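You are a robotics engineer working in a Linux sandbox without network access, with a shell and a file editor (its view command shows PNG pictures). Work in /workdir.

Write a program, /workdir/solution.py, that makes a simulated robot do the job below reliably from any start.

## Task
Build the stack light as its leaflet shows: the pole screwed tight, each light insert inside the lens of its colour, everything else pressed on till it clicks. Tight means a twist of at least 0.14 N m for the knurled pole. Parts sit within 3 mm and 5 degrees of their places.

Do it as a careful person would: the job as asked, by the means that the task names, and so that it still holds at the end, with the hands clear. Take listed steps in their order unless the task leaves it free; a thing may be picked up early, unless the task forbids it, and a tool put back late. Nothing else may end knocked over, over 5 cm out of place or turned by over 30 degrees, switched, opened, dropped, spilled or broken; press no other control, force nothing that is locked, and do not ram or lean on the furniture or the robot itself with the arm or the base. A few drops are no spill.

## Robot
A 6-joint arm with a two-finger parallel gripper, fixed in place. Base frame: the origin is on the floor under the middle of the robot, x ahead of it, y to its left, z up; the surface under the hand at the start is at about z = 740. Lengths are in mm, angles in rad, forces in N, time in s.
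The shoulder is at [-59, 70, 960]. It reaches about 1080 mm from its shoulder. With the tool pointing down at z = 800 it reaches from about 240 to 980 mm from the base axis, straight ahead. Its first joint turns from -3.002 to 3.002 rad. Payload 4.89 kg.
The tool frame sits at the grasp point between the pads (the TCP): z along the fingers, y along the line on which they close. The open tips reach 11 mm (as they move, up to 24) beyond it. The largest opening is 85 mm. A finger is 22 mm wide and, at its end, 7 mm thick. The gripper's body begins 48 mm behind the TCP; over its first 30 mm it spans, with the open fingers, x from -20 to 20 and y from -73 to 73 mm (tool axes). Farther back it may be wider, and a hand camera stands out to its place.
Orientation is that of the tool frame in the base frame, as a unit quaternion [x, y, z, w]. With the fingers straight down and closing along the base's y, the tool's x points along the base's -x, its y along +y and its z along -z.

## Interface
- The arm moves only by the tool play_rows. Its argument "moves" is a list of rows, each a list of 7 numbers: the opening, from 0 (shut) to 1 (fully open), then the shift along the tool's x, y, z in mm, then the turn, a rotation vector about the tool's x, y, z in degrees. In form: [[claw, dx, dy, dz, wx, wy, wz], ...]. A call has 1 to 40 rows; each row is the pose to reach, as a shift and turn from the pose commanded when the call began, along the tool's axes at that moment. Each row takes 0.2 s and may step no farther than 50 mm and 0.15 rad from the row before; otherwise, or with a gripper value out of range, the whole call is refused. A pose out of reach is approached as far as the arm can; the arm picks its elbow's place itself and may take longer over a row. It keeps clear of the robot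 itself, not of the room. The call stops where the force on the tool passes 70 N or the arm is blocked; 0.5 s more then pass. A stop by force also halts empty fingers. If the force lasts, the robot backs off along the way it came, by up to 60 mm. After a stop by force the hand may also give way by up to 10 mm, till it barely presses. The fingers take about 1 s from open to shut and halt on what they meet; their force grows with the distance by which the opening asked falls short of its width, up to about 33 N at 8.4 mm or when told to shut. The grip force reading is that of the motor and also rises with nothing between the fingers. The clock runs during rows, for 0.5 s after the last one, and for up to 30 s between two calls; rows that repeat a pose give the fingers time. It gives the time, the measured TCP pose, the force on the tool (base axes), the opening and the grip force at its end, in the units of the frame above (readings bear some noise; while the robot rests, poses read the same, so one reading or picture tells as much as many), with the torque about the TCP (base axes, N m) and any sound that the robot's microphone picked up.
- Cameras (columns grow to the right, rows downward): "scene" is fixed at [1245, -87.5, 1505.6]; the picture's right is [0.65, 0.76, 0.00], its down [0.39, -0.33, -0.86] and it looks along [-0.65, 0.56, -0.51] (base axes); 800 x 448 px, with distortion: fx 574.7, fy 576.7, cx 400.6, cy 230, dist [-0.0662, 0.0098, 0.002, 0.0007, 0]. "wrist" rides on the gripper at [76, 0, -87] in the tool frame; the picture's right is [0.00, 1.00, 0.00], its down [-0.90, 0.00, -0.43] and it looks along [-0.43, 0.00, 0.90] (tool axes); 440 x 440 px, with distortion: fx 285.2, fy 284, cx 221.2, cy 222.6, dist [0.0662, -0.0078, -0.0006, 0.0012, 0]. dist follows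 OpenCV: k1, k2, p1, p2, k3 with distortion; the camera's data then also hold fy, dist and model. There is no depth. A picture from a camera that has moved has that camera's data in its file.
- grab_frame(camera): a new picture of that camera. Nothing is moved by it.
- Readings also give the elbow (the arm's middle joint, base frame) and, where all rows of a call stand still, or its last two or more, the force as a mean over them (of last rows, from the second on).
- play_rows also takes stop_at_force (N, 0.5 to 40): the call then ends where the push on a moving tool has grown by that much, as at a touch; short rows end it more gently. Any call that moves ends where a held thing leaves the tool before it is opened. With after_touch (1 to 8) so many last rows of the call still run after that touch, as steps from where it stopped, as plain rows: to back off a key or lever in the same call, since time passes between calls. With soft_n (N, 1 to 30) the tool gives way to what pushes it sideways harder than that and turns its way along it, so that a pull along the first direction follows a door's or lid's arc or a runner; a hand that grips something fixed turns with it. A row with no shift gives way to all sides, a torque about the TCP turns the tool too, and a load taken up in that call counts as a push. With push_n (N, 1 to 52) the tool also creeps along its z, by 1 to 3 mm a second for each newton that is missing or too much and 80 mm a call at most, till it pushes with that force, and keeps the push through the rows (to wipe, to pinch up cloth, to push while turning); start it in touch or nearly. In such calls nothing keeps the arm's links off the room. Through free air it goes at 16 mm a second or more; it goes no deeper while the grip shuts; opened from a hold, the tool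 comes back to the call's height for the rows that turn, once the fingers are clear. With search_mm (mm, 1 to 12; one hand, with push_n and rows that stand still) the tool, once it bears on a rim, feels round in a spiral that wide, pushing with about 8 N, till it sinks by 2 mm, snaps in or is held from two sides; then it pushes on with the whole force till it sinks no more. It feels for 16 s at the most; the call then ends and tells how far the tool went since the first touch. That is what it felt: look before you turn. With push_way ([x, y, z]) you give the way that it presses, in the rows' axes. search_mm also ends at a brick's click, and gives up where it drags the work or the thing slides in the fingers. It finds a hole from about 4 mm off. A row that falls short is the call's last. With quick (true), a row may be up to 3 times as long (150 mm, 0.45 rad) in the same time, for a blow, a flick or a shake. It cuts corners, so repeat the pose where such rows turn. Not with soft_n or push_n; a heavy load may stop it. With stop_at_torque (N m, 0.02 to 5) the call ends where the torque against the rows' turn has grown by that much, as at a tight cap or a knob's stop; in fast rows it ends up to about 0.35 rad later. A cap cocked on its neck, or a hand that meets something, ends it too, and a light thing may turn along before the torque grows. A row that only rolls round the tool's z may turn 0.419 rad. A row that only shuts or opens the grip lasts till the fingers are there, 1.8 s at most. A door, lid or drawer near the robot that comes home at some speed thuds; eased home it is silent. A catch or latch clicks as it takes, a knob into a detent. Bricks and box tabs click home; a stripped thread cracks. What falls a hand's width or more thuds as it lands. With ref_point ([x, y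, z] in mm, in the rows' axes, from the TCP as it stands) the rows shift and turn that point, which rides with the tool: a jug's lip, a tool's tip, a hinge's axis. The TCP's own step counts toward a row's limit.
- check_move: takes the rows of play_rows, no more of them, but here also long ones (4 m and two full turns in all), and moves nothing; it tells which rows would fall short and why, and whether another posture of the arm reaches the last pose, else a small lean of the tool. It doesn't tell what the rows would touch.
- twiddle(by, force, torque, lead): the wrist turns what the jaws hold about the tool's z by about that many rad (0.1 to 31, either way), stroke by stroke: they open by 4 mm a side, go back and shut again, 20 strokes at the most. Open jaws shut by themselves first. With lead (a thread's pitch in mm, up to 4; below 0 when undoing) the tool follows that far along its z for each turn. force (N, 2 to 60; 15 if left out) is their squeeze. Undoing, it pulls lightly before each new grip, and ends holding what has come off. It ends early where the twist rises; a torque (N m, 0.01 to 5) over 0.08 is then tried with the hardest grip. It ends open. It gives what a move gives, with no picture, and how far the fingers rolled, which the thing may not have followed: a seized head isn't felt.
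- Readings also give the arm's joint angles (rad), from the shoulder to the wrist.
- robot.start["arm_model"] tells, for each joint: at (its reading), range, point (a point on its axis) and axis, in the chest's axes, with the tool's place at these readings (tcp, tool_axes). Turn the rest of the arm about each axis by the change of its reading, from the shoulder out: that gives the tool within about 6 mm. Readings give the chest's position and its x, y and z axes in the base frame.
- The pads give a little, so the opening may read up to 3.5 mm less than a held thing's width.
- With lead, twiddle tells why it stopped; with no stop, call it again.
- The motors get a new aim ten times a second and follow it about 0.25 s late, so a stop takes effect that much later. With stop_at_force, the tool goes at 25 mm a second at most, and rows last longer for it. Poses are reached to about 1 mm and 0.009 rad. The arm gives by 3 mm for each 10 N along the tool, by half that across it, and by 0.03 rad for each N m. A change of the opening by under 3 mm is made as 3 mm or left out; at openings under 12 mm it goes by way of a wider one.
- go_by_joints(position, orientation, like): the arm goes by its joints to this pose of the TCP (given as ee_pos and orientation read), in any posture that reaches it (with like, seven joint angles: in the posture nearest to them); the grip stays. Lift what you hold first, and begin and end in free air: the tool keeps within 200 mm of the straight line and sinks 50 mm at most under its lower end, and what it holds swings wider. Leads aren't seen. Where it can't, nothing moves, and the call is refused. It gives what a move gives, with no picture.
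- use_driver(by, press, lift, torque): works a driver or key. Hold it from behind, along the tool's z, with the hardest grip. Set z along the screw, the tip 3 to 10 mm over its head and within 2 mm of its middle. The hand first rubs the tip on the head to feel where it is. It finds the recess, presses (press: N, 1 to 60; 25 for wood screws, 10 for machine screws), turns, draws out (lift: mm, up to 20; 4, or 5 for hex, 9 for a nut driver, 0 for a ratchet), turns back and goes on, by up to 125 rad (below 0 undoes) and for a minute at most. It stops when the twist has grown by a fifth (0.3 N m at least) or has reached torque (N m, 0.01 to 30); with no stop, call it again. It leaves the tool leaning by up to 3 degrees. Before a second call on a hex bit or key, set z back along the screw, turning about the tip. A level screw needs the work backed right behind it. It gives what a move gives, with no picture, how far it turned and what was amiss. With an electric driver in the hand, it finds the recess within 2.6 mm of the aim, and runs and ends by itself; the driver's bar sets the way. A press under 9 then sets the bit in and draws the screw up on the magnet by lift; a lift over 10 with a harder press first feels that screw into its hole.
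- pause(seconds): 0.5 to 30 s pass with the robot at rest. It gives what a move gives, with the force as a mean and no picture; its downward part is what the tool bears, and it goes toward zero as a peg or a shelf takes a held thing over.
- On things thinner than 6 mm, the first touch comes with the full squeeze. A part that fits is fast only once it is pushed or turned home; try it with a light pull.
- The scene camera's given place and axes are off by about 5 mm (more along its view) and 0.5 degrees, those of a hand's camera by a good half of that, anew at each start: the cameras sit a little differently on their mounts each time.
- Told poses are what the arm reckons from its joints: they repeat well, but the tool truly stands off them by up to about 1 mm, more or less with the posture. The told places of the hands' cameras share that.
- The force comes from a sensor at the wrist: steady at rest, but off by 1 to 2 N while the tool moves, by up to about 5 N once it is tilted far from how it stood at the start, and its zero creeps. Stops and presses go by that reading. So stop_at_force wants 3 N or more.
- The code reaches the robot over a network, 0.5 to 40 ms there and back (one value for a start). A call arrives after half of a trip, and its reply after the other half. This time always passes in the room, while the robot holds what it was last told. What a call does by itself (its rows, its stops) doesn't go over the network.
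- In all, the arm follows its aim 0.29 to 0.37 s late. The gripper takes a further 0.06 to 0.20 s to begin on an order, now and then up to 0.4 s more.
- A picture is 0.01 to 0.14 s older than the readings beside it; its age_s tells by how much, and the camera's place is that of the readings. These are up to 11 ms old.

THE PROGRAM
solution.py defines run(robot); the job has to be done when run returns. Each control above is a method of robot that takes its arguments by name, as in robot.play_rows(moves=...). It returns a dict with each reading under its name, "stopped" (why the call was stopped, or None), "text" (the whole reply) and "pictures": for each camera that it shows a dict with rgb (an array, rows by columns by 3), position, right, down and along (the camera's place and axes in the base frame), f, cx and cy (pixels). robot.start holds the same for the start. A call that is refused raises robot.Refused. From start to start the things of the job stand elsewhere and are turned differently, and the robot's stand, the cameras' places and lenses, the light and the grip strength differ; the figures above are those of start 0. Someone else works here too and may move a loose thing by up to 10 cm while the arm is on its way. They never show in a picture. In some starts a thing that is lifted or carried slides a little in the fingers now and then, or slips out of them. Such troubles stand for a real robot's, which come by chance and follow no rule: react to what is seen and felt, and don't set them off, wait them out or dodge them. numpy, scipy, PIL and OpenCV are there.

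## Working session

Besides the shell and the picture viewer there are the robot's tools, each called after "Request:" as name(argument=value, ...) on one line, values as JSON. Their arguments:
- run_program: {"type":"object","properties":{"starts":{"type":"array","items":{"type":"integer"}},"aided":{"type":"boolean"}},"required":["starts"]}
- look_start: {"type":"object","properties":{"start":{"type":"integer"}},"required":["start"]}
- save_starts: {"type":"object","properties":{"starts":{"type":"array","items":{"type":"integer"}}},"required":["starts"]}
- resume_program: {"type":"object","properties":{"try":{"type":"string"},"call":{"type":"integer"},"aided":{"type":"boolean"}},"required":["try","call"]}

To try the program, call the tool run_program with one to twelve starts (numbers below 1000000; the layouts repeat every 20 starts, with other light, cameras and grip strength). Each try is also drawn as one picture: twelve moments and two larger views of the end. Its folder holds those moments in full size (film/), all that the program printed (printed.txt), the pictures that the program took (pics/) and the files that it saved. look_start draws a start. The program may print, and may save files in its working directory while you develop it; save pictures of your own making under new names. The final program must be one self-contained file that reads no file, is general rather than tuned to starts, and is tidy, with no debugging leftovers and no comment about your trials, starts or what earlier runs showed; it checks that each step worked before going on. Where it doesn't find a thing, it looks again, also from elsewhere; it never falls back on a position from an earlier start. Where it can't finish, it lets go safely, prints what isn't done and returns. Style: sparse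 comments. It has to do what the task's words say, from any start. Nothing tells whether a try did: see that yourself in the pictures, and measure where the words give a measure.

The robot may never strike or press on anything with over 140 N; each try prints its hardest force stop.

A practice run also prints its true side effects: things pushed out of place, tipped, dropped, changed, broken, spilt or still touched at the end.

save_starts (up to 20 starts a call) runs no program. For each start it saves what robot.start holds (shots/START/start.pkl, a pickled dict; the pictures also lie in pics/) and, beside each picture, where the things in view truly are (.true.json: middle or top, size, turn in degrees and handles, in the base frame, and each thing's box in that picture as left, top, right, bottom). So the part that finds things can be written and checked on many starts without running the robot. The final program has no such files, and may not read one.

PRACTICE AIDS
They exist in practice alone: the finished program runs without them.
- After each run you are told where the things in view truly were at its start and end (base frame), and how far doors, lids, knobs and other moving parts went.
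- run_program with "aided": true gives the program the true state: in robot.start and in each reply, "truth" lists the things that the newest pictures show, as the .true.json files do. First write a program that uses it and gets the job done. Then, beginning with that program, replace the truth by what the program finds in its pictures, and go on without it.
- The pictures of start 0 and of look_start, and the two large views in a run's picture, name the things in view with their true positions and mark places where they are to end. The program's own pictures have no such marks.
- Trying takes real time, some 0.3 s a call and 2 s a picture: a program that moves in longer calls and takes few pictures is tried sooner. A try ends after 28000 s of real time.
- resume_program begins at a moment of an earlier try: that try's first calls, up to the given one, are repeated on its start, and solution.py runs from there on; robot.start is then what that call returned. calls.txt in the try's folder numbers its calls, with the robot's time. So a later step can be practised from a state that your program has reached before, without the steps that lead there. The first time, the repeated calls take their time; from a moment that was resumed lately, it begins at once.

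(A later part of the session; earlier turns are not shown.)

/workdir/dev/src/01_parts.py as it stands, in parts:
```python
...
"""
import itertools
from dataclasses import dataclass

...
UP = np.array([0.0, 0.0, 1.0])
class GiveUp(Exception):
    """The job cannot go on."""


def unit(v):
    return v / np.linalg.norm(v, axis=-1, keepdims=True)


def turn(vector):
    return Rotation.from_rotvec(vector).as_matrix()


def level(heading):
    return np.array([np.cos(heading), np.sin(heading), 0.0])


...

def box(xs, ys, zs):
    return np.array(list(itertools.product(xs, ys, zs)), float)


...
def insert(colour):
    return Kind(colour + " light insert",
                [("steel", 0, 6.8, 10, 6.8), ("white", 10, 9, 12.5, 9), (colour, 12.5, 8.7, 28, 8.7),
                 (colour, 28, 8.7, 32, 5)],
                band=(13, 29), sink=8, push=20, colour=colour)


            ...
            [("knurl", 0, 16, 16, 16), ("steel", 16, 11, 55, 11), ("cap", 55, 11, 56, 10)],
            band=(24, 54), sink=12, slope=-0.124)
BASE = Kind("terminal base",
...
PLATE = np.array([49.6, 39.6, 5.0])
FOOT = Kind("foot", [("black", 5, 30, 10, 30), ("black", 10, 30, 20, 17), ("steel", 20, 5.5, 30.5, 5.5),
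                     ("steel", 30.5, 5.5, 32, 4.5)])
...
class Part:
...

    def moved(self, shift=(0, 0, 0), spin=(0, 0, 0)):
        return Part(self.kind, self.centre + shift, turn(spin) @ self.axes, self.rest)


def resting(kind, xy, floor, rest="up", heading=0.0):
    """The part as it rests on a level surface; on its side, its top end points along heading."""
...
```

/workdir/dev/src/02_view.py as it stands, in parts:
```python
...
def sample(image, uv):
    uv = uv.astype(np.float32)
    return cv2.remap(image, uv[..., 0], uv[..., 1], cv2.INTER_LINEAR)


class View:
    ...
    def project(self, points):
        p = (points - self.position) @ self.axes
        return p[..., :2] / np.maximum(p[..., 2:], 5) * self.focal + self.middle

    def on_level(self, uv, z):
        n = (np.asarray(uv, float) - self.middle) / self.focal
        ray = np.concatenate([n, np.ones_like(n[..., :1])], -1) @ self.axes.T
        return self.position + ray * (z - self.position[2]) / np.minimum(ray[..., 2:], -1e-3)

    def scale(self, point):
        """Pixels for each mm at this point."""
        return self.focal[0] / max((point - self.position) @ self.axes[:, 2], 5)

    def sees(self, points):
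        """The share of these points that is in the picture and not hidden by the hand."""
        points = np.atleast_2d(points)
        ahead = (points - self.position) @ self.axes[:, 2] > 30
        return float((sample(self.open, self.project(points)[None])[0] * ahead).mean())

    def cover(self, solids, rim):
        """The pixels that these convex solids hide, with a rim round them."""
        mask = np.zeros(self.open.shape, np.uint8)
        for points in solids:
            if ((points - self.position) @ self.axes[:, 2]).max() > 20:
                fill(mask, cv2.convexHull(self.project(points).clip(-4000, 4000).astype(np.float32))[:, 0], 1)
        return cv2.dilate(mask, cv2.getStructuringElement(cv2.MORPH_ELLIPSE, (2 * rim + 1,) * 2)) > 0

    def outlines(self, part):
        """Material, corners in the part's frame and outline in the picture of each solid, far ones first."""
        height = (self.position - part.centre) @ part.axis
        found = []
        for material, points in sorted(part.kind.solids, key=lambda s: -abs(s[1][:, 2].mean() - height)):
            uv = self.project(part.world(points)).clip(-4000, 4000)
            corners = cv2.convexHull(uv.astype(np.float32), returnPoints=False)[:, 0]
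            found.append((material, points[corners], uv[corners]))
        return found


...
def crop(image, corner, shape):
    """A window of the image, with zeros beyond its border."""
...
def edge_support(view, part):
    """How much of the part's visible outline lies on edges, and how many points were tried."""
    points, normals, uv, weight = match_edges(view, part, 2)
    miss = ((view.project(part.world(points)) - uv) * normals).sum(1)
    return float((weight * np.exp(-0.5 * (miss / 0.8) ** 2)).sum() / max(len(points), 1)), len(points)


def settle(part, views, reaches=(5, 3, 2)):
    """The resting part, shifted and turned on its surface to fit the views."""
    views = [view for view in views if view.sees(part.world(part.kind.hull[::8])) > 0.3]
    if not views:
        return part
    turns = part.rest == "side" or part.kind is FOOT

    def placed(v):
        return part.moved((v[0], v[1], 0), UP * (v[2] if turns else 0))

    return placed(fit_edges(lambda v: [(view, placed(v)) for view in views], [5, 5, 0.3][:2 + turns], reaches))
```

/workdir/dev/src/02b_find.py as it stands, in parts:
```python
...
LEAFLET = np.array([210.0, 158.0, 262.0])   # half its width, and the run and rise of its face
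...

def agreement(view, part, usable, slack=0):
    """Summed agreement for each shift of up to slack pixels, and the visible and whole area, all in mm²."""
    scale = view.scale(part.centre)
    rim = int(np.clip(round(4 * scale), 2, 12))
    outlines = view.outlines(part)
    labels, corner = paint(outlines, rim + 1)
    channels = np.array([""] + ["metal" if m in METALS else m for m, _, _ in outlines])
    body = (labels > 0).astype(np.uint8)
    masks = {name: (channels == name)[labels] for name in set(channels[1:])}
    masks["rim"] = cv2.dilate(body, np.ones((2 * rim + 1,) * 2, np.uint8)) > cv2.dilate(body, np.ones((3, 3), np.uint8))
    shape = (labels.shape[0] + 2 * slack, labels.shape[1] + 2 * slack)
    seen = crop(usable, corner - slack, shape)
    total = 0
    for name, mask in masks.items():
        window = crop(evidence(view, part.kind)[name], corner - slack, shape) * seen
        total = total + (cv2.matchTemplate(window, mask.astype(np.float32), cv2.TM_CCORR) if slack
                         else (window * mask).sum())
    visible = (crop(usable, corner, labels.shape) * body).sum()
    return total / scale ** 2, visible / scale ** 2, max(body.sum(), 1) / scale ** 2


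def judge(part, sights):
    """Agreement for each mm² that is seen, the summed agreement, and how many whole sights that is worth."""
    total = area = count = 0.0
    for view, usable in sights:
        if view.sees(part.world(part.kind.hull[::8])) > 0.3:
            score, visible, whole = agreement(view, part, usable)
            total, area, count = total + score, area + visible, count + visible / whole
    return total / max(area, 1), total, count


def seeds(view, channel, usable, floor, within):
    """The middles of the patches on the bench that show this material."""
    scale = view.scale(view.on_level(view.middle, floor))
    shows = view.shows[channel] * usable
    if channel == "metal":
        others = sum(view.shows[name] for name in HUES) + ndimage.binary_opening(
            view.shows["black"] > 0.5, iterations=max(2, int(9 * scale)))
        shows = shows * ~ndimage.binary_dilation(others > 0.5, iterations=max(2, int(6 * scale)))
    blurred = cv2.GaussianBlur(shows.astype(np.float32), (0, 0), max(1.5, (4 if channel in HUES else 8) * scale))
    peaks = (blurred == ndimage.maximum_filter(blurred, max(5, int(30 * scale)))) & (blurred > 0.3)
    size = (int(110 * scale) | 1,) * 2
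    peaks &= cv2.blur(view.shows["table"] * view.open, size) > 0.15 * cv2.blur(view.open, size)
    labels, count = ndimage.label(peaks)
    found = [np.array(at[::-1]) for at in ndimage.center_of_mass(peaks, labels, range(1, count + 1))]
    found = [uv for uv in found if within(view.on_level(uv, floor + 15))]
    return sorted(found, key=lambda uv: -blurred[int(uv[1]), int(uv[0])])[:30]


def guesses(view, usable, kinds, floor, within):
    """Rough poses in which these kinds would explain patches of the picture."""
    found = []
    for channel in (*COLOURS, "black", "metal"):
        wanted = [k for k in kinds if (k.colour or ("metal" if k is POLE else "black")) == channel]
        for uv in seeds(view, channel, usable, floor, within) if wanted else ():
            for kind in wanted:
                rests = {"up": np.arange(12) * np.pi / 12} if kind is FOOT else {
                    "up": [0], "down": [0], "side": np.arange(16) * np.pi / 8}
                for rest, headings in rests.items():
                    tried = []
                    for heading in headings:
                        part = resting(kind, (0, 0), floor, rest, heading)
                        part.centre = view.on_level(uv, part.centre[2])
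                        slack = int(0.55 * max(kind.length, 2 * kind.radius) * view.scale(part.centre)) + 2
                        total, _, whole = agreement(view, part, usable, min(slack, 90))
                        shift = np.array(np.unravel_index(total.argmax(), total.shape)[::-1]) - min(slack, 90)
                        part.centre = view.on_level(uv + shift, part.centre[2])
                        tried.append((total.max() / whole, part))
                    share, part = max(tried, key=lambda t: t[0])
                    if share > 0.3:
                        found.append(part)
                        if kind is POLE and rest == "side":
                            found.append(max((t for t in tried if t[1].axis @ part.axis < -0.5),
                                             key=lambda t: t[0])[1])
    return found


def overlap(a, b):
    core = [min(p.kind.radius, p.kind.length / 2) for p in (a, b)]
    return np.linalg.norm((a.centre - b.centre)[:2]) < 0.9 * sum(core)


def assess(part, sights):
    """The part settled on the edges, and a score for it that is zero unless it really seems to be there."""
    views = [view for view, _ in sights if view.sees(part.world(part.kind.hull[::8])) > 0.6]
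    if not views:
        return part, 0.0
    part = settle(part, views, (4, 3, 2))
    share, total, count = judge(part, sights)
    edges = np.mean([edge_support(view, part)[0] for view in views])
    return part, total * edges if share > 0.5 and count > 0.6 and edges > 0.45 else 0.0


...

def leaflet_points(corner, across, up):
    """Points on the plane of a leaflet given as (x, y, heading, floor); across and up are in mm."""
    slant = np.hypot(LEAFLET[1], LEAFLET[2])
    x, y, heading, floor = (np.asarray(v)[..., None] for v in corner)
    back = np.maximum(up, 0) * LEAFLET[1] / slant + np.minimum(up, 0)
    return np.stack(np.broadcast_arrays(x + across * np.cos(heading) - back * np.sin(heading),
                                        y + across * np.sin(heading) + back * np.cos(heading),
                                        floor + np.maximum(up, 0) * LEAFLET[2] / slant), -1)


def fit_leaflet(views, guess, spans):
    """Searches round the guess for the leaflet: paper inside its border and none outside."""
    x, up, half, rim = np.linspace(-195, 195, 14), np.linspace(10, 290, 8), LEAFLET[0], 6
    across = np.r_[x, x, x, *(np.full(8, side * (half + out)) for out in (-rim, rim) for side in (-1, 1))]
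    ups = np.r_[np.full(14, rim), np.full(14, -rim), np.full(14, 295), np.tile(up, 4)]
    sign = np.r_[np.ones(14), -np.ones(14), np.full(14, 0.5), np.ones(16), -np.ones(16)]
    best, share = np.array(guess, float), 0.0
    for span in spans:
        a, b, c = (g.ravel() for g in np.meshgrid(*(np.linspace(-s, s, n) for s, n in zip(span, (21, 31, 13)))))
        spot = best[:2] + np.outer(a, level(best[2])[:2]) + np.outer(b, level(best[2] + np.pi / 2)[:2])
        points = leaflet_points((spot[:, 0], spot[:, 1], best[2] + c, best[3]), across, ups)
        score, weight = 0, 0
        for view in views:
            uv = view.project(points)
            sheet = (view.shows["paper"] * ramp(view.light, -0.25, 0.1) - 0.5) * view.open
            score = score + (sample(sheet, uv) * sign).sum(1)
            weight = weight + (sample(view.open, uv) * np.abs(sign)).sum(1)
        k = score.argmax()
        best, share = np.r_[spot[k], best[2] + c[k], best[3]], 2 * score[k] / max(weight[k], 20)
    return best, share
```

```bash
cd /workdir; python - <<'E'
s=open('dev/src/01_parts.py').read()
s=s.replace('import itertools\n','import copy\nimport itertools\n')
s=s.replace('''    """The job cannot go on."""
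''','''    """The job cannot go on."""


class Setback(Exception):
    """A step went wrong and has to be tried again."""
''')
s=s.replace('band=(13, 29), sink=8','band=(12, 29), sink=8').replace('band=(24, 54), sink=12','band=(23, 54), sink=12')
s=s.replace('''    def moved(self''','''    def solids(self):
        return [self.world(points) for _, points in self.kind.solids]

    def distance(self, points):
        """From these points to the cylinder round the part."""
        offset = points - self.centre
        along = offset @ self.axis
        across = np.sqrt(np.maximum((offset ** 2).sum(-1) - along ** 2, 0))
        return outside(across - self.kind.radius, np.abs(along) - self.kind.length / 2)

    def moved(self''')
s=s.replace('''def box(xs''','''def outside(*excess):
    """The distance from a block, given how far a point lies beyond each pair of its faces."""
    return np.sqrt(sum(np.maximum(e, 0) ** 2 for e in excess)) + np.minimum(np.max(excess, 0), 0)


def box(xs''')
open('dev/src/01_parts.py','w').write(s)

s=open('dev/src/02_view.py').read()
s=s.replace('''    def outlines(self, part):''','''    def shows_part(self, part):
        return self.sees(part.world(part.kind.hull[::5]))

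    def without(self, solids, rim=2):
        """This view with what the solids hide left out."""
        view = copy.copy(self)
        view.open = self.open * ~self.cover(solids, rim)
        return view

    def outlines(self, part):''')
s=s.replace('''if view.sees(part.world(part.kind.hull[::8])) > 0.3]''','''if view.shows_part(part) > 0.3]''')
open('dev/src/02_view.py','w').write(s)

s=open('dev/src/02b_find.py').read()
s=s.replace('def agreement(view, part, usable, slack=0)','def agreement(view, part, slack=0)').replace('crop(usable,','crop(view.open,')
s=s.replace('''def judge(part, sights):''','def judge(part, views):').replace('''    for view, usable in sights:
        if view.sees(part.world(part.kind.hull[::8])) > 0.3:
            score, visible, whole = agreement(view, part, usable)''','''    for view in views:
        if view.shows_part(part) > 0.3:
            score, visible, whole = agreement(view, part)''')
s=s.replace('seeds(view, channel, usable, floor','seeds(view, channel, floor').replace('view.shows[channel] * usable','view.shows[channel] * view.open')
s=s.replace('guesses(view, usable, kinds','guesses(view, kinds').replace('agreement(view, part, usable, min','agreement(view, part, min')
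a=s.index('def assess('); b=s.index('def leaflet_points')
s=s[:a]+'''def merit(part, views):
    """A score for the part in this pose that is zero unless it really seems to be there."""
    share, total, count = judge(part, views)
    edges = np.array([edge_support(view, part) for view in views if view.shows_part(part) > 0.3]).reshape(-1, 2)
    support = edges.prod(1).sum() / max(edges[:, 1].sum(), 1)
    return total * support if share > 0.5 and count > 0.5 and support > 0.45 else 0.0


def detect(views, kinds, floor, within):
    """The best pose in these views of each of these kinds that they show."""
    rough = [part for view in views for part in guesses(view, kinds, floor, within)]
    tried, ranked = [], []
    for share, part in sorted(((judge(part, views)[0], part) for part in rough), key=lambda r: -r[0]):
        if share > 0.35 and not any(p.kind is part.kind and p.axis @ part.axis > 0.9
                                    and np.linalg.norm(p.centre - part.centre) < 6 for p in tried):
            tried.append(part)
            part = settle(part, views, (4, 3, 2))
            ranked.append((merit(part, views), part))
    found = {}
    for score, part in sorted(ranked, key=lambda r: -r[0]):
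        if score and within(part.centre) and part.kind not in found \\
                and not any(overlap(part, other) for other in found.values()):
            found[part.kind] = part
    return found


'''+s[b:]
open('dev/src/02b_find.py','w').write(s)
E
cat > dev/src/03_hand.py <<'E'
# ------------------------------------------------------------------ the hand and the arm

DOWN = np.diag([-1.0, 1.0, -1.0])
FULL_OPENING = 85.0
PAD = np.array([11.0, 37.0])                # half its width, and its length
CAMERA = np.array([76.2, 0.0, -86.0])
CAMERA_AXES = np.array([[0, -0.9026, -0.4305], [1, 0, 0], [0, -0.4305, 0.9026]])
UPPER_ARM, FOREARM, SIDE_STEP, WRIST, HAND = 425.0, 392.1, 134.0, 100.0, 242.0
HEADINGS = np.arange(24) * np.pi / 12
GIVE = 0.3                                  # mm that the arm gives along the tool for each newton


@dataclass
class Pose:
    """A pose of the tool, or an array of them."""
    position: np.ndarray
    axes: np.ndarray

    def __getitem__(self, index):
        return Pose(self.position[index], self.axes[index])

    def shifted(self, shift):
        return Pose(self.position + shift, self.axes)

    def world(self, points):
        return points @ np.swapaxes(self.axes, -1, -2) + self.position[..., None, :]

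    def carry(self, part):
        """A part that is given in the tool's frame, in the base frame."""
        return Part(part.kind, self.position + self.axes @ part.centre, self.axes @ part.axes, part.rest)

    def hold(self, part):
        return Part(part.kind, (part.centre - self.position) @ self.axes, self.axes.T @ part.axes, part.rest)


def stacked(poses):
    return Pose(np.array([pose.position for pose in poses]), np.array([pose.axes for pose in poses]))


def tool_axes(heading, tilt=0.0):
    """Fingers down and the camera looking along heading; a positive tilt raises the camera's side."""
    return turn(np.multiply.outer(heading, UP)) @ DOWN @ turn([0, tilt, 0])


def tip_reach(opening):
    """How far the fingertips stand beyond the TCP; the fingers swing on 57.5 mm links."""
    return np.sqrt(57.5 ** 2 - (opening / 2 - 5.5) ** 2) - 33


def hand_solids(opening):
    """What the wrist camera sees of the hand, as convex solids in the tool frame."""
    y, z = opening / 2, tip_reach(opening)
    finger = [box([-11, 11], [y, y + 7], [z - 38, z]),
              np.vstack([box([-11, 11], [y + 7, y + 11], [z - 8]), box([-14, 14], [y + 3, y + 17], [z - 34, z - 46])]),
              np.vstack([box([-20, 20], [y - 1, y + 16], [z - 37, z - 50]), box([-20, 20], [4, 21], [-88, -74])]),
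              np.vstack([box([-14, 14], [y + 10, y + 33], [z - 41, z - 60]), box([-14, 14], [45, 72], [-90, -66])])]
    return finger + [points * [1, -1, 1] for points in finger] + [box([-16, 16], [-30, 30], [-90, -68])]


def hand_balls(opening, held=None):
    """Balls (x, y, z, radius) in the tool frame that take in the hand and what it holds; the camera's come first."""
    y, z = opening / 2, tip_reach(opening)
    inner = np.linspace([y + 8, z - 44], [12, -80], 3)
    outer = np.linspace([y + 21, z - 51], [56, -78], 3)
    finger = np.array([(side * 6.5, y + 3.5, z - back, 5) for side in (-1, 1) for back in (4.5, 14, 24)]
                      + [(side * 6, y + 9, z - back, r) for side in (-1, 1) for back, r in ((20, 8), (36, 11))]
                      + [(side * 10, *at, 13) for side in (-1, 1) for at in inner] + [(0, *at, 19) for at in outer])
    body = [(77, 0, -97, 22), (77, 0, -114, 22), (50, 0, -120, 20), (-44, 0, -97, 22), (-44, 0, -110, 22),
            (0, -15, -70, 25), (0, 15, -70, 25), (0, 0, -108, 42), (0, 0, -135, 42), (0, 0, -165, 44), (0, 0, -195, 48)]
    load = []
    if held is not None:
        ends = max(held.kind.length / 2 - 0.6 * held.kind.radius, 0)
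        load = [(*(held.centre + u * held.axis), 1.17 * held.kind.radius) for u in np.linspace(-ends, ends, 3)]
    return np.array([*body, *finger, *(finger * [1, -1, 1, 1]), *load])


class Linkage:
    """The arm's joints in the posture with the elbow up, which it keeps throughout."""

    LINK_RADII = np.array([50] * 6 + [48] * 6 + [50] * 2 + [64] * 4)

    def __init__(self, start):
        model = start["arm_model"]
        self.root = np.add(start["chest position"], model["point"][0])
        self.limits = np.delete(np.array(model["range"], float), 2, 0) + [0.08, -0.08]
        self.limits[2, 0] = 0.35
        self.limits[4] = 0.42, np.pi - 0.42

    def solve(self, pose):
        """The joint angles for a pose, or nan where it is out of reach."""
        x, z = pose.axes[..., 0], pose.axes[..., 2]
        wrist = pose.position - HAND * z - self.root
        with np.errstate(invalid="ignore"):
            radial = np.sqrt(wrist[..., 0] ** 2 + wrist[..., 1] ** 2 - SIDE_STEP ** 2)
            swing = np.arctan2(wrist[..., 1], wrist[..., 0]) - np.arctan2(SIDE_STEP, radial)
            out = np.stack([np.cos(swing), np.sin(swing), 0 * swing], -1)
            pitch = np.arctan2(-z[..., 2], (z * out).sum(-1))
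            r, h = radial - WRIST * np.sin(pitch), wrist[..., 2] - WRIST * np.cos(pitch)
            elbow = np.arccos((r ** 2 + h ** 2 - UPPER_ARM ** 2 - FOREARM ** 2) / (2 * UPPER_ARM * FOREARM))
            lift = np.arctan2(r, h) - np.arctan2(FOREARM * np.sin(elbow), UPPER_ARM + FOREARM * np.cos(elbow))
            back = -np.sin(pitch)[..., None] * out - np.cos(pitch)[..., None] * UP
            joints = np.stack([swing, lift, elbow, lift + elbow + np.pi / 2 - pitch,
                               np.arccos((z * np.cross(UP, out)).sum(-1).clip(-1, 1)),
                               np.arctan2((x * np.cross(z, back)).sum(-1), (x * back).sum(-1))], -1)
            fine = ((joints > self.limits[:, 0]) & (joints < self.limits[:, 1])).all(-1) & (r > 180)
        return np.where(fine[..., None], joints, np.nan)

    def place(self, joints):
        """The tool's pose and the middles of the balls that take in the links, from the wrist inward."""
        swing, lift, elbow, pitch, yaw, roll = np.moveaxis(joints[..., None], -2, 0)
        out = np.concatenate([np.cos(swing), np.sin(swing), 0 * swing], -1)
        side = np.cross(UP, out)

        def leaning(angle):
            return np.sin(angle) * out + np.cos(angle) * UP

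        pitch = lift + elbow + np.pi / 2 - pitch
        upper, fore, step = UPPER_ARM * leaning(lift), FOREARM * leaning(lift + elbow), leaning(pitch)
        z = np.sin(yaw) * leaning(pitch + np.pi / 2) + np.cos(yaw) * side
        x = -np.cos(roll) * step - np.sin(roll) * np.cross(z, step)
        bend = self.root + upper + fore
        wrist = bend + SIDE_STEP * side + WRIST * step
        links = ([bend + d * side for d in (-10, 45, 100)] + [wrist - d * step for d in (125, 80, 40)]
                 + [bend - t * fore + 7 * side for t in (0.1, 0.22, 0.35, 0.5, 0.65, 0.8)]
                 + [wrist + d * z for d in (-25, 15)] + [bend - fore + 7 * side]
                 + [self.root + t * upper + 138 * side for t in (0.6, 0.8, 1)])
        return Pose(wrist + HAND * z, np.stack([x, np.cross(z, x), z], -1)), np.stack(links, -2)


class Arm:
    """The robot's readings, and moves of the tool given in the base frame."""

    def __init__(self, robot):
        self.robot = robot
        self.read(robot.start)
        self.aim = self.pose
        self.claw = min(self.opening, FULL_OPENING)
        self.heard = []

    def read(self, reply):
        self.pose = Pose(np.array(reply["ee_pos"], float), Rotation.from_quat(reply["orientation"]).as_matrix())
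        self.joints = np.delete(np.array(reply["joint angles"], float), 2)
        self.force = np.array(reply.get("mean force", reply["ft_force"]), float)
        self.opening = reply["opening"]
        self.stopped = reply["stopped"]
        if reply.get("heard"):
            self.heard.append(str(reply["heard"]))
        return reply

    def rows(self, rows, **options):
        """Plays rows of shifts and turns in the tool's axes."""
        rows = [[self.claw / FULL_OPENING, *map(float, row)] for row in rows]
        return self.read(self.robot.play_rows(moves=rows, **options))

    def follow(self, poses, **options):
        """Goes through these poses, one a row; tells whether it got to the last."""
        turns = Rotation.from_matrix(self.aim.axes.T @ poses.axes).as_rotvec(degrees=True)
        self.rows(np.c_[(poses.position - self.aim.position) @ self.aim.axes, turns], **options)
        miss = self.pose.position - poses.position[-1]
        if self.stopped or np.linalg.norm(miss) > 1.5:
            self.aim = self.pose
        else:
            twist = Rotation.from_matrix(self.pose.axes @ poses.axes[-1].T).as_rotvec()
            self.aim = Pose(poses.position[-1] + miss / 2, turn(twist / 2) @ poses.axes[-1])
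        return not self.stopped and np.linalg.norm(miss) < 10

    def straight(self, goal, step=20.0, **options):
        shift = goal.position - self.aim.position
        twist = Rotation.from_matrix(goal.axes @ self.aim.axes.T).as_rotvec()
        count = int(np.clip(max(np.linalg.norm(shift) / step, np.linalg.norm(twist) / 0.08) + 1, 1, 39))
        share = np.r_[np.arange(1, count + 1) / count, 1][:, None]
        return self.follow(Pose(self.aim.position + share * shift, turn(share * twist) @ self.aim.axes), **options)

    def set_claw(self, opening):
        self.claw = opening
        self.rows([np.zeros(6)])

    def rest(self):
        self.read(self.robot.pause(seconds=0.5))


E
cat > dev/src/04_bench.py <<'E'
# ------------------------------------------------------------------ the bench

CELL = 4.0
MAP_CORNER = np.array([-720.0, -520.0])
CLUTTER = 56.0              # the height allowed for whatever stands where no bare bench was seen
DEPTH = 350.0               # the arm stays within this distance behind the foot


class Bench:
    """What stands where. Bench coordinates start at the foot, with y toward the leaflet."""

    def __init__(self, foot, leaflet):
        self.foot, self.leaflet = foot, leaflet
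        self.floor = foot.centre[2] - FOOT.length / 2
        self.origin = np.r_[foot.centre[:2], self.floor]
        self.axes = foot.axes
        self.loose, self.stack = {}, []
        xs, ys = np.meshgrid(*(np.arange(c, -c, CELL) for c in MAP_CORNER), indexing="ij")
        self.cells = self.point(xs, ys)
        self.bare, self.covered, self.strange = (np.zeros(xs.shape, bool) for _ in range(3))
        self.room = np.zeros(xs.shape)
        self.lane = np.zeros(len(xs))

    def point(self, x, y, z=0.0):
        return self.origin + np.stack(np.broadcast_arrays(x, y, z), -1) @ self.axes.T

    def fixed_solids(self):
        return [solid for part in (self.foot, *self.stack) for solid in part.solids()]

    def seat(self, kind):
        """The part as it sits when it is home on the stack."""
        below = self.stack[-1] if self.stack else self.foot
        top = below.centre[2] + below.kind.length / 2
        if below.kind.colour and below.kind.sink != kind.sink and kind.colour == below.kind.colour:
            top = self.stack[-2].centre[2] + self.stack[-2].kind.length / 2
        return resting(kind, self.origin, top - kind.sink)

    def note(self, view):
        """Adds what this view shows of the bench top to the map."""
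        uv = view.project(self.cells)
        known = view.cover(self.fixed_solids() + [s for part in self.loose.values() for s in part.solids()],
                           int(2 + 5 * view.scale(view.on_level(view.middle, self.floor))))
        ray = self.cells - view.position
        seen = (sample(view.open, uv) > 0.9) & (ray @ view.axes[:, 2] > 30) & (np.linalg.norm(ray, axis=-1) < 800)
        bare = sample(view.shows["table"] + cv2.dilate(view.shows["yellow"], np.ones((5, 5))), uv) > 0.5
        known = sample(known.astype(np.float32), uv) > 0.5
        self.bare |= seen & bare & ~known
        self.covered |= seen & known
        self.strange |= seen & ~bare & ~known
        blocked = ndimage.binary_opening(~self.bare & (self.strange | ~self.covered), np.ones((2, 2)))
        blocked[[0, -1]] = blocked[:, [0, -1]] = True
        self.room = CELL * np.maximum(ndimage.distance_transform_edt(~blocked) - 0.5, 0)
        x, y = np.meshgrid(*(np.arange(c, -c, CELL) for c in MAP_CORNER), indexing="ij", sparse=True)
        walled = (blocked[:, (y[0] > 240) & (y[0] < 300)].mean(1) > 0.5) & (np.abs(x[:, 0]) > 380)
        self.lane = CELL * ndimage.distance_transform_edt(~walled) - 30

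    def distance(self, points, ignore=None):
        """From these points to the nearest thing that stands on the bench."""
        x, y, z = np.moveaxis((points - self.origin) @ self.axes, -1, 0)
        i, j = (np.round((v - c) / CELL).astype(int).clip(0, n - 1)
                for v, c, n in zip((x, y), MAP_CORNER, self.room.shape))
        run, rise = unit(LEAFLET[1:])
        offset = points[..., :2] - self.leaflet[:2]
        across, back = (offset @ level(self.leaflet[2] + a)[:2] for a in (0, np.pi / 2))
        gaps = [outside(self.room[i, j], z - CLUTTER), DEPTH - y,
                np.max([np.abs(across) - LEAFLET[0], z * run - back * rise, z - LEAFLET[2]], 0) - 4,
                np.max([self.lane[i], z * run - (y - 185) * rise, z - LEAFLET[2]], 0),
                outside(np.abs(x) - PLATE[0], np.abs(y) - PLATE[1], z - PLATE[2]) - 1]
        parts = [self.foot, *self.stack, *self.loose.values()]
        return np.min(gaps + [part.distance(points) for part in parts if part.kind is not ignore], 0)


class Planner:
    """Poses and ways that keep the hand, its load and the links clear of things."""

    def __init__(self, linkage, bench):
        self.linkage, self.bench = linkage, bench

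    def clearance(self, joints, balls, ignore=None):
        """The least gap at each of these postures; below zero where there is no such posture."""
        fine = ~np.isnan(joints).any(-1)
        gap = np.full(fine.shape, -99.0)
        if fine.any():
            pose, links = self.linkage.place(joints[fine])
            centres = np.concatenate([pose.world(balls[:, :3]), links], -2)
            radii = np.r_[balls[:, 3], Linkage.LINK_RADII + 5]
            floor = centres[..., 2] - self.bench.floor + np.where(radii < 9, 15, 0)
            things = (np.minimum(self.bench.distance(centres, ignore), floor) - radii).min(-1)
            own = np.linalg.norm(centres[:, :2, None] - links[:, None, :9], axis=-1).min((1, 2)) - 22 - 50
            gap[fine] = np.minimum(things, own)
        return gap

    def sweep(self, poses, shift, balls, ignore=None):
        """The least gap on the straight way from each pose by this shift, and the joints at its end."""
        joints = np.array([self.linkage.solve(poses.shifted(share * shift)) for share in (0, 0.3, 0.65, 1)])
        gap = self.clearance(joints[0], balls, ignore)
        fine = gap > 0
        gap[fine] = np.minimum(gap[fine], self.clearance(joints[1:, fine], balls, ignore).min(0))
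        return np.where(np.ptp(joints[..., 5], axis=0) < 1, gap, -99), joints[-1]

    def raised(self, joints, height, inward=0.0):
        """The posture that has the tool at least this high, drawn in as far as the reach demands."""
        pose = self.linkage.place(joints)[0]
        out = unit((pose.position - self.linkage.root) * [1, 1, 0])
        for back in np.arange(inward, inward + 300, 25):
            found = self.linkage.solve(pose.shifted(UP * max(height - pose.position[2], 0) - back * out))
            if abs(found[5] - joints[5]) < 1:
                return found
        return joints

    def trace(self, start, end, step=8.0):
        """Postures on the way between two others, close enough together to check."""
        travel = np.abs(end - start) @ [900, 900, 600, 300, 270, 100]
        return np.linspace(start, end, int(travel / step / 2) + 2)

    def way(self, start, goal, balls):
        """Postures to go through, from start to goal, by the lowest way that is clear."""
        ends = self.clearance(np.array([start, goal]), balls)
        options = [[start, goal]]
        for inward in (0, 120, 250):
            for height in self.bench.floor + np.array([110, 160, 220, 290, 360, 430]):
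                over = [self.raised(joints, height) for joints in (start, goal)]
                middle = [self.raised(np.mean(over, 0), height, inward)] if inward else []
                options += [[start, over[0], *middle, goal], [start, *middle, over[1], goal],
                            [start, over[0], *middle, over[1], goal]]
        for margin in (25, 14, 7):
            for corners in options:
                joints = np.vstack([self.trace(a, b) for a, b in zip(corners, corners[1:])])
                spot = self.linkage.place(joints)[0].world(np.array([[0, 0, 0], [0, 90, -100], [90, 0, -100]]))
                need = [gap - 1 + 0.2 * np.linalg.norm(spot - spot[k], axis=-1).max(1) for gap, k in zip(ends, (0, -1))]
                if (self.clearance(joints, balls) >= np.minimum(np.min(need, 0), margin)).all():
                    return corners
        return None

    def rows(self, start, end):
        """Poses, one a row, that ease from one posture to another."""
        joints = self.trace(start, end, 1.0)
        poses = self.linkage.place(joints)[0]
        turns = Rotation.from_matrix(poses.axes[1:] @ np.swapaxes(poses.axes[:-1], 1, 2)).magnitude()
        steps = np.max([np.linalg.norm(np.diff(poses.position, axis=0), axis=1) / 42, turns / 0.125,
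                        np.abs(np.diff(joints, axis=0)).max(1) / 0.16], 0)
        along = np.r_[0, np.cumsum(steps)]
        count = int(along[-1]) + 3
        speed = np.minimum(np.minimum(np.arange(count), np.arange(count)[::-1]) * 0.4 + 0.3, 1)
        return poses[np.searchsorted(along, np.cumsum(speed) / speed.sum() * along[-1]).clip(0, len(along) - 1)]


E
cat > dev/t1.py <<'E'
exec(open('dev/dv.py').read())
for i in (0,5,11,16):
    d=pickle.load(open(f'shots/{i}/start.pkl','rb')); L=Linkage(d)
    P=Pose(np.array(d['ee_pos']),Rotation.from_quat(d['orientation']).as_matrix())
    q=L.solve(P); print(q-np.delete(d['joint angles'],2), L.place(q)[0].position-P.position, np.abs(L.place(q)[0].axes-P.axes).max())
P=Pose(np.tile([500,500,800.],(24,1)),tool_axes(HEADINGS,.8)); q=L.solve(P); print(q); F=L.place(q)[0]; print(np.nanmax(np.abs(F.position-P.position)),np.nanmax(np.abs(F.axes-P.axes)))
E
python dev/t1.py
```

```text
[ 0.  0. -0. -0. -0.  0.] [-0.  0.  0.] 1.3658315036651409e-16
[-0.  0. -0. -0.  0.  0.] [-0. -0.  0.] 2.220446049250313e-16
[-0. -0.  0.  0. -0.  0.] [ 0. -0.  0.] 1.3218024108445805e-16
[-0.  0. -0. -0. -0. -0.] [-0. -0.  0.] 1.1102230246251565e-16
[[ 0.51  0.97  1.04  1.28  1.21  0.37]
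 [ 0.57  1.04  0.89  1.15  1.35  0.22]
 [ 0.62  1.09  0.78  1.07  1.5   0.07]
 [ 0.68  1.11  0.73  1.05  1.65 -0.08]
 [ 0.73  1.1   0.76  1.09  1.8  -0.23]
 [ 0.78  1.06  0.86  1.19  1.94 -0.39]
 [ 0.82  1.    1.    1.35  2.08 -0.57]
 [ 0.86  0.92  1.18  1.57  2.2  -0.79]
 [ 0.89  0.85  1.36  1.86  2.3  -1.07]
 [ 0.91  0.8   1.54  2.22  2.36 -1.4 ]
 [ 0.91  0.78  1.69  2.62  2.36 -1.77]
 [ 0.89  0.77  1.82  2.99  2.28 -2.14]
 [ 0.84  0.77  1.92  3.29  2.14 -2.48]
 [ 0.78  0.77  2.    3.5   1.93 -2.77]
 [  nan   nan   nan   nan   nan   nan]
 [  nan   nan   nan   nan   nan   nan]
 [ 0.51  0.73  2.1   3.56  1.19  2.75]
 [ 0.44  0.71  2.07  3.37  0.99  2.45]
 [ 0.39  0.69  2.01  3.08  0.85  2.11]
 [ 0.37  0.68  1.91  2.7   0.78  1.73]
 [ 0.37  0.69  1.77  2.3   0.78  1.36]
 [ 0.39  0.74  1.59  1.95  0.85  1.03]
 [ 0.42  0.81  1.4   1.67  0.95  0.77]
 [ 0.47  0.89  1.21  1.45  1.07  0.55]]
2.2737367544323206e-13 4.323025322235365e-16
```

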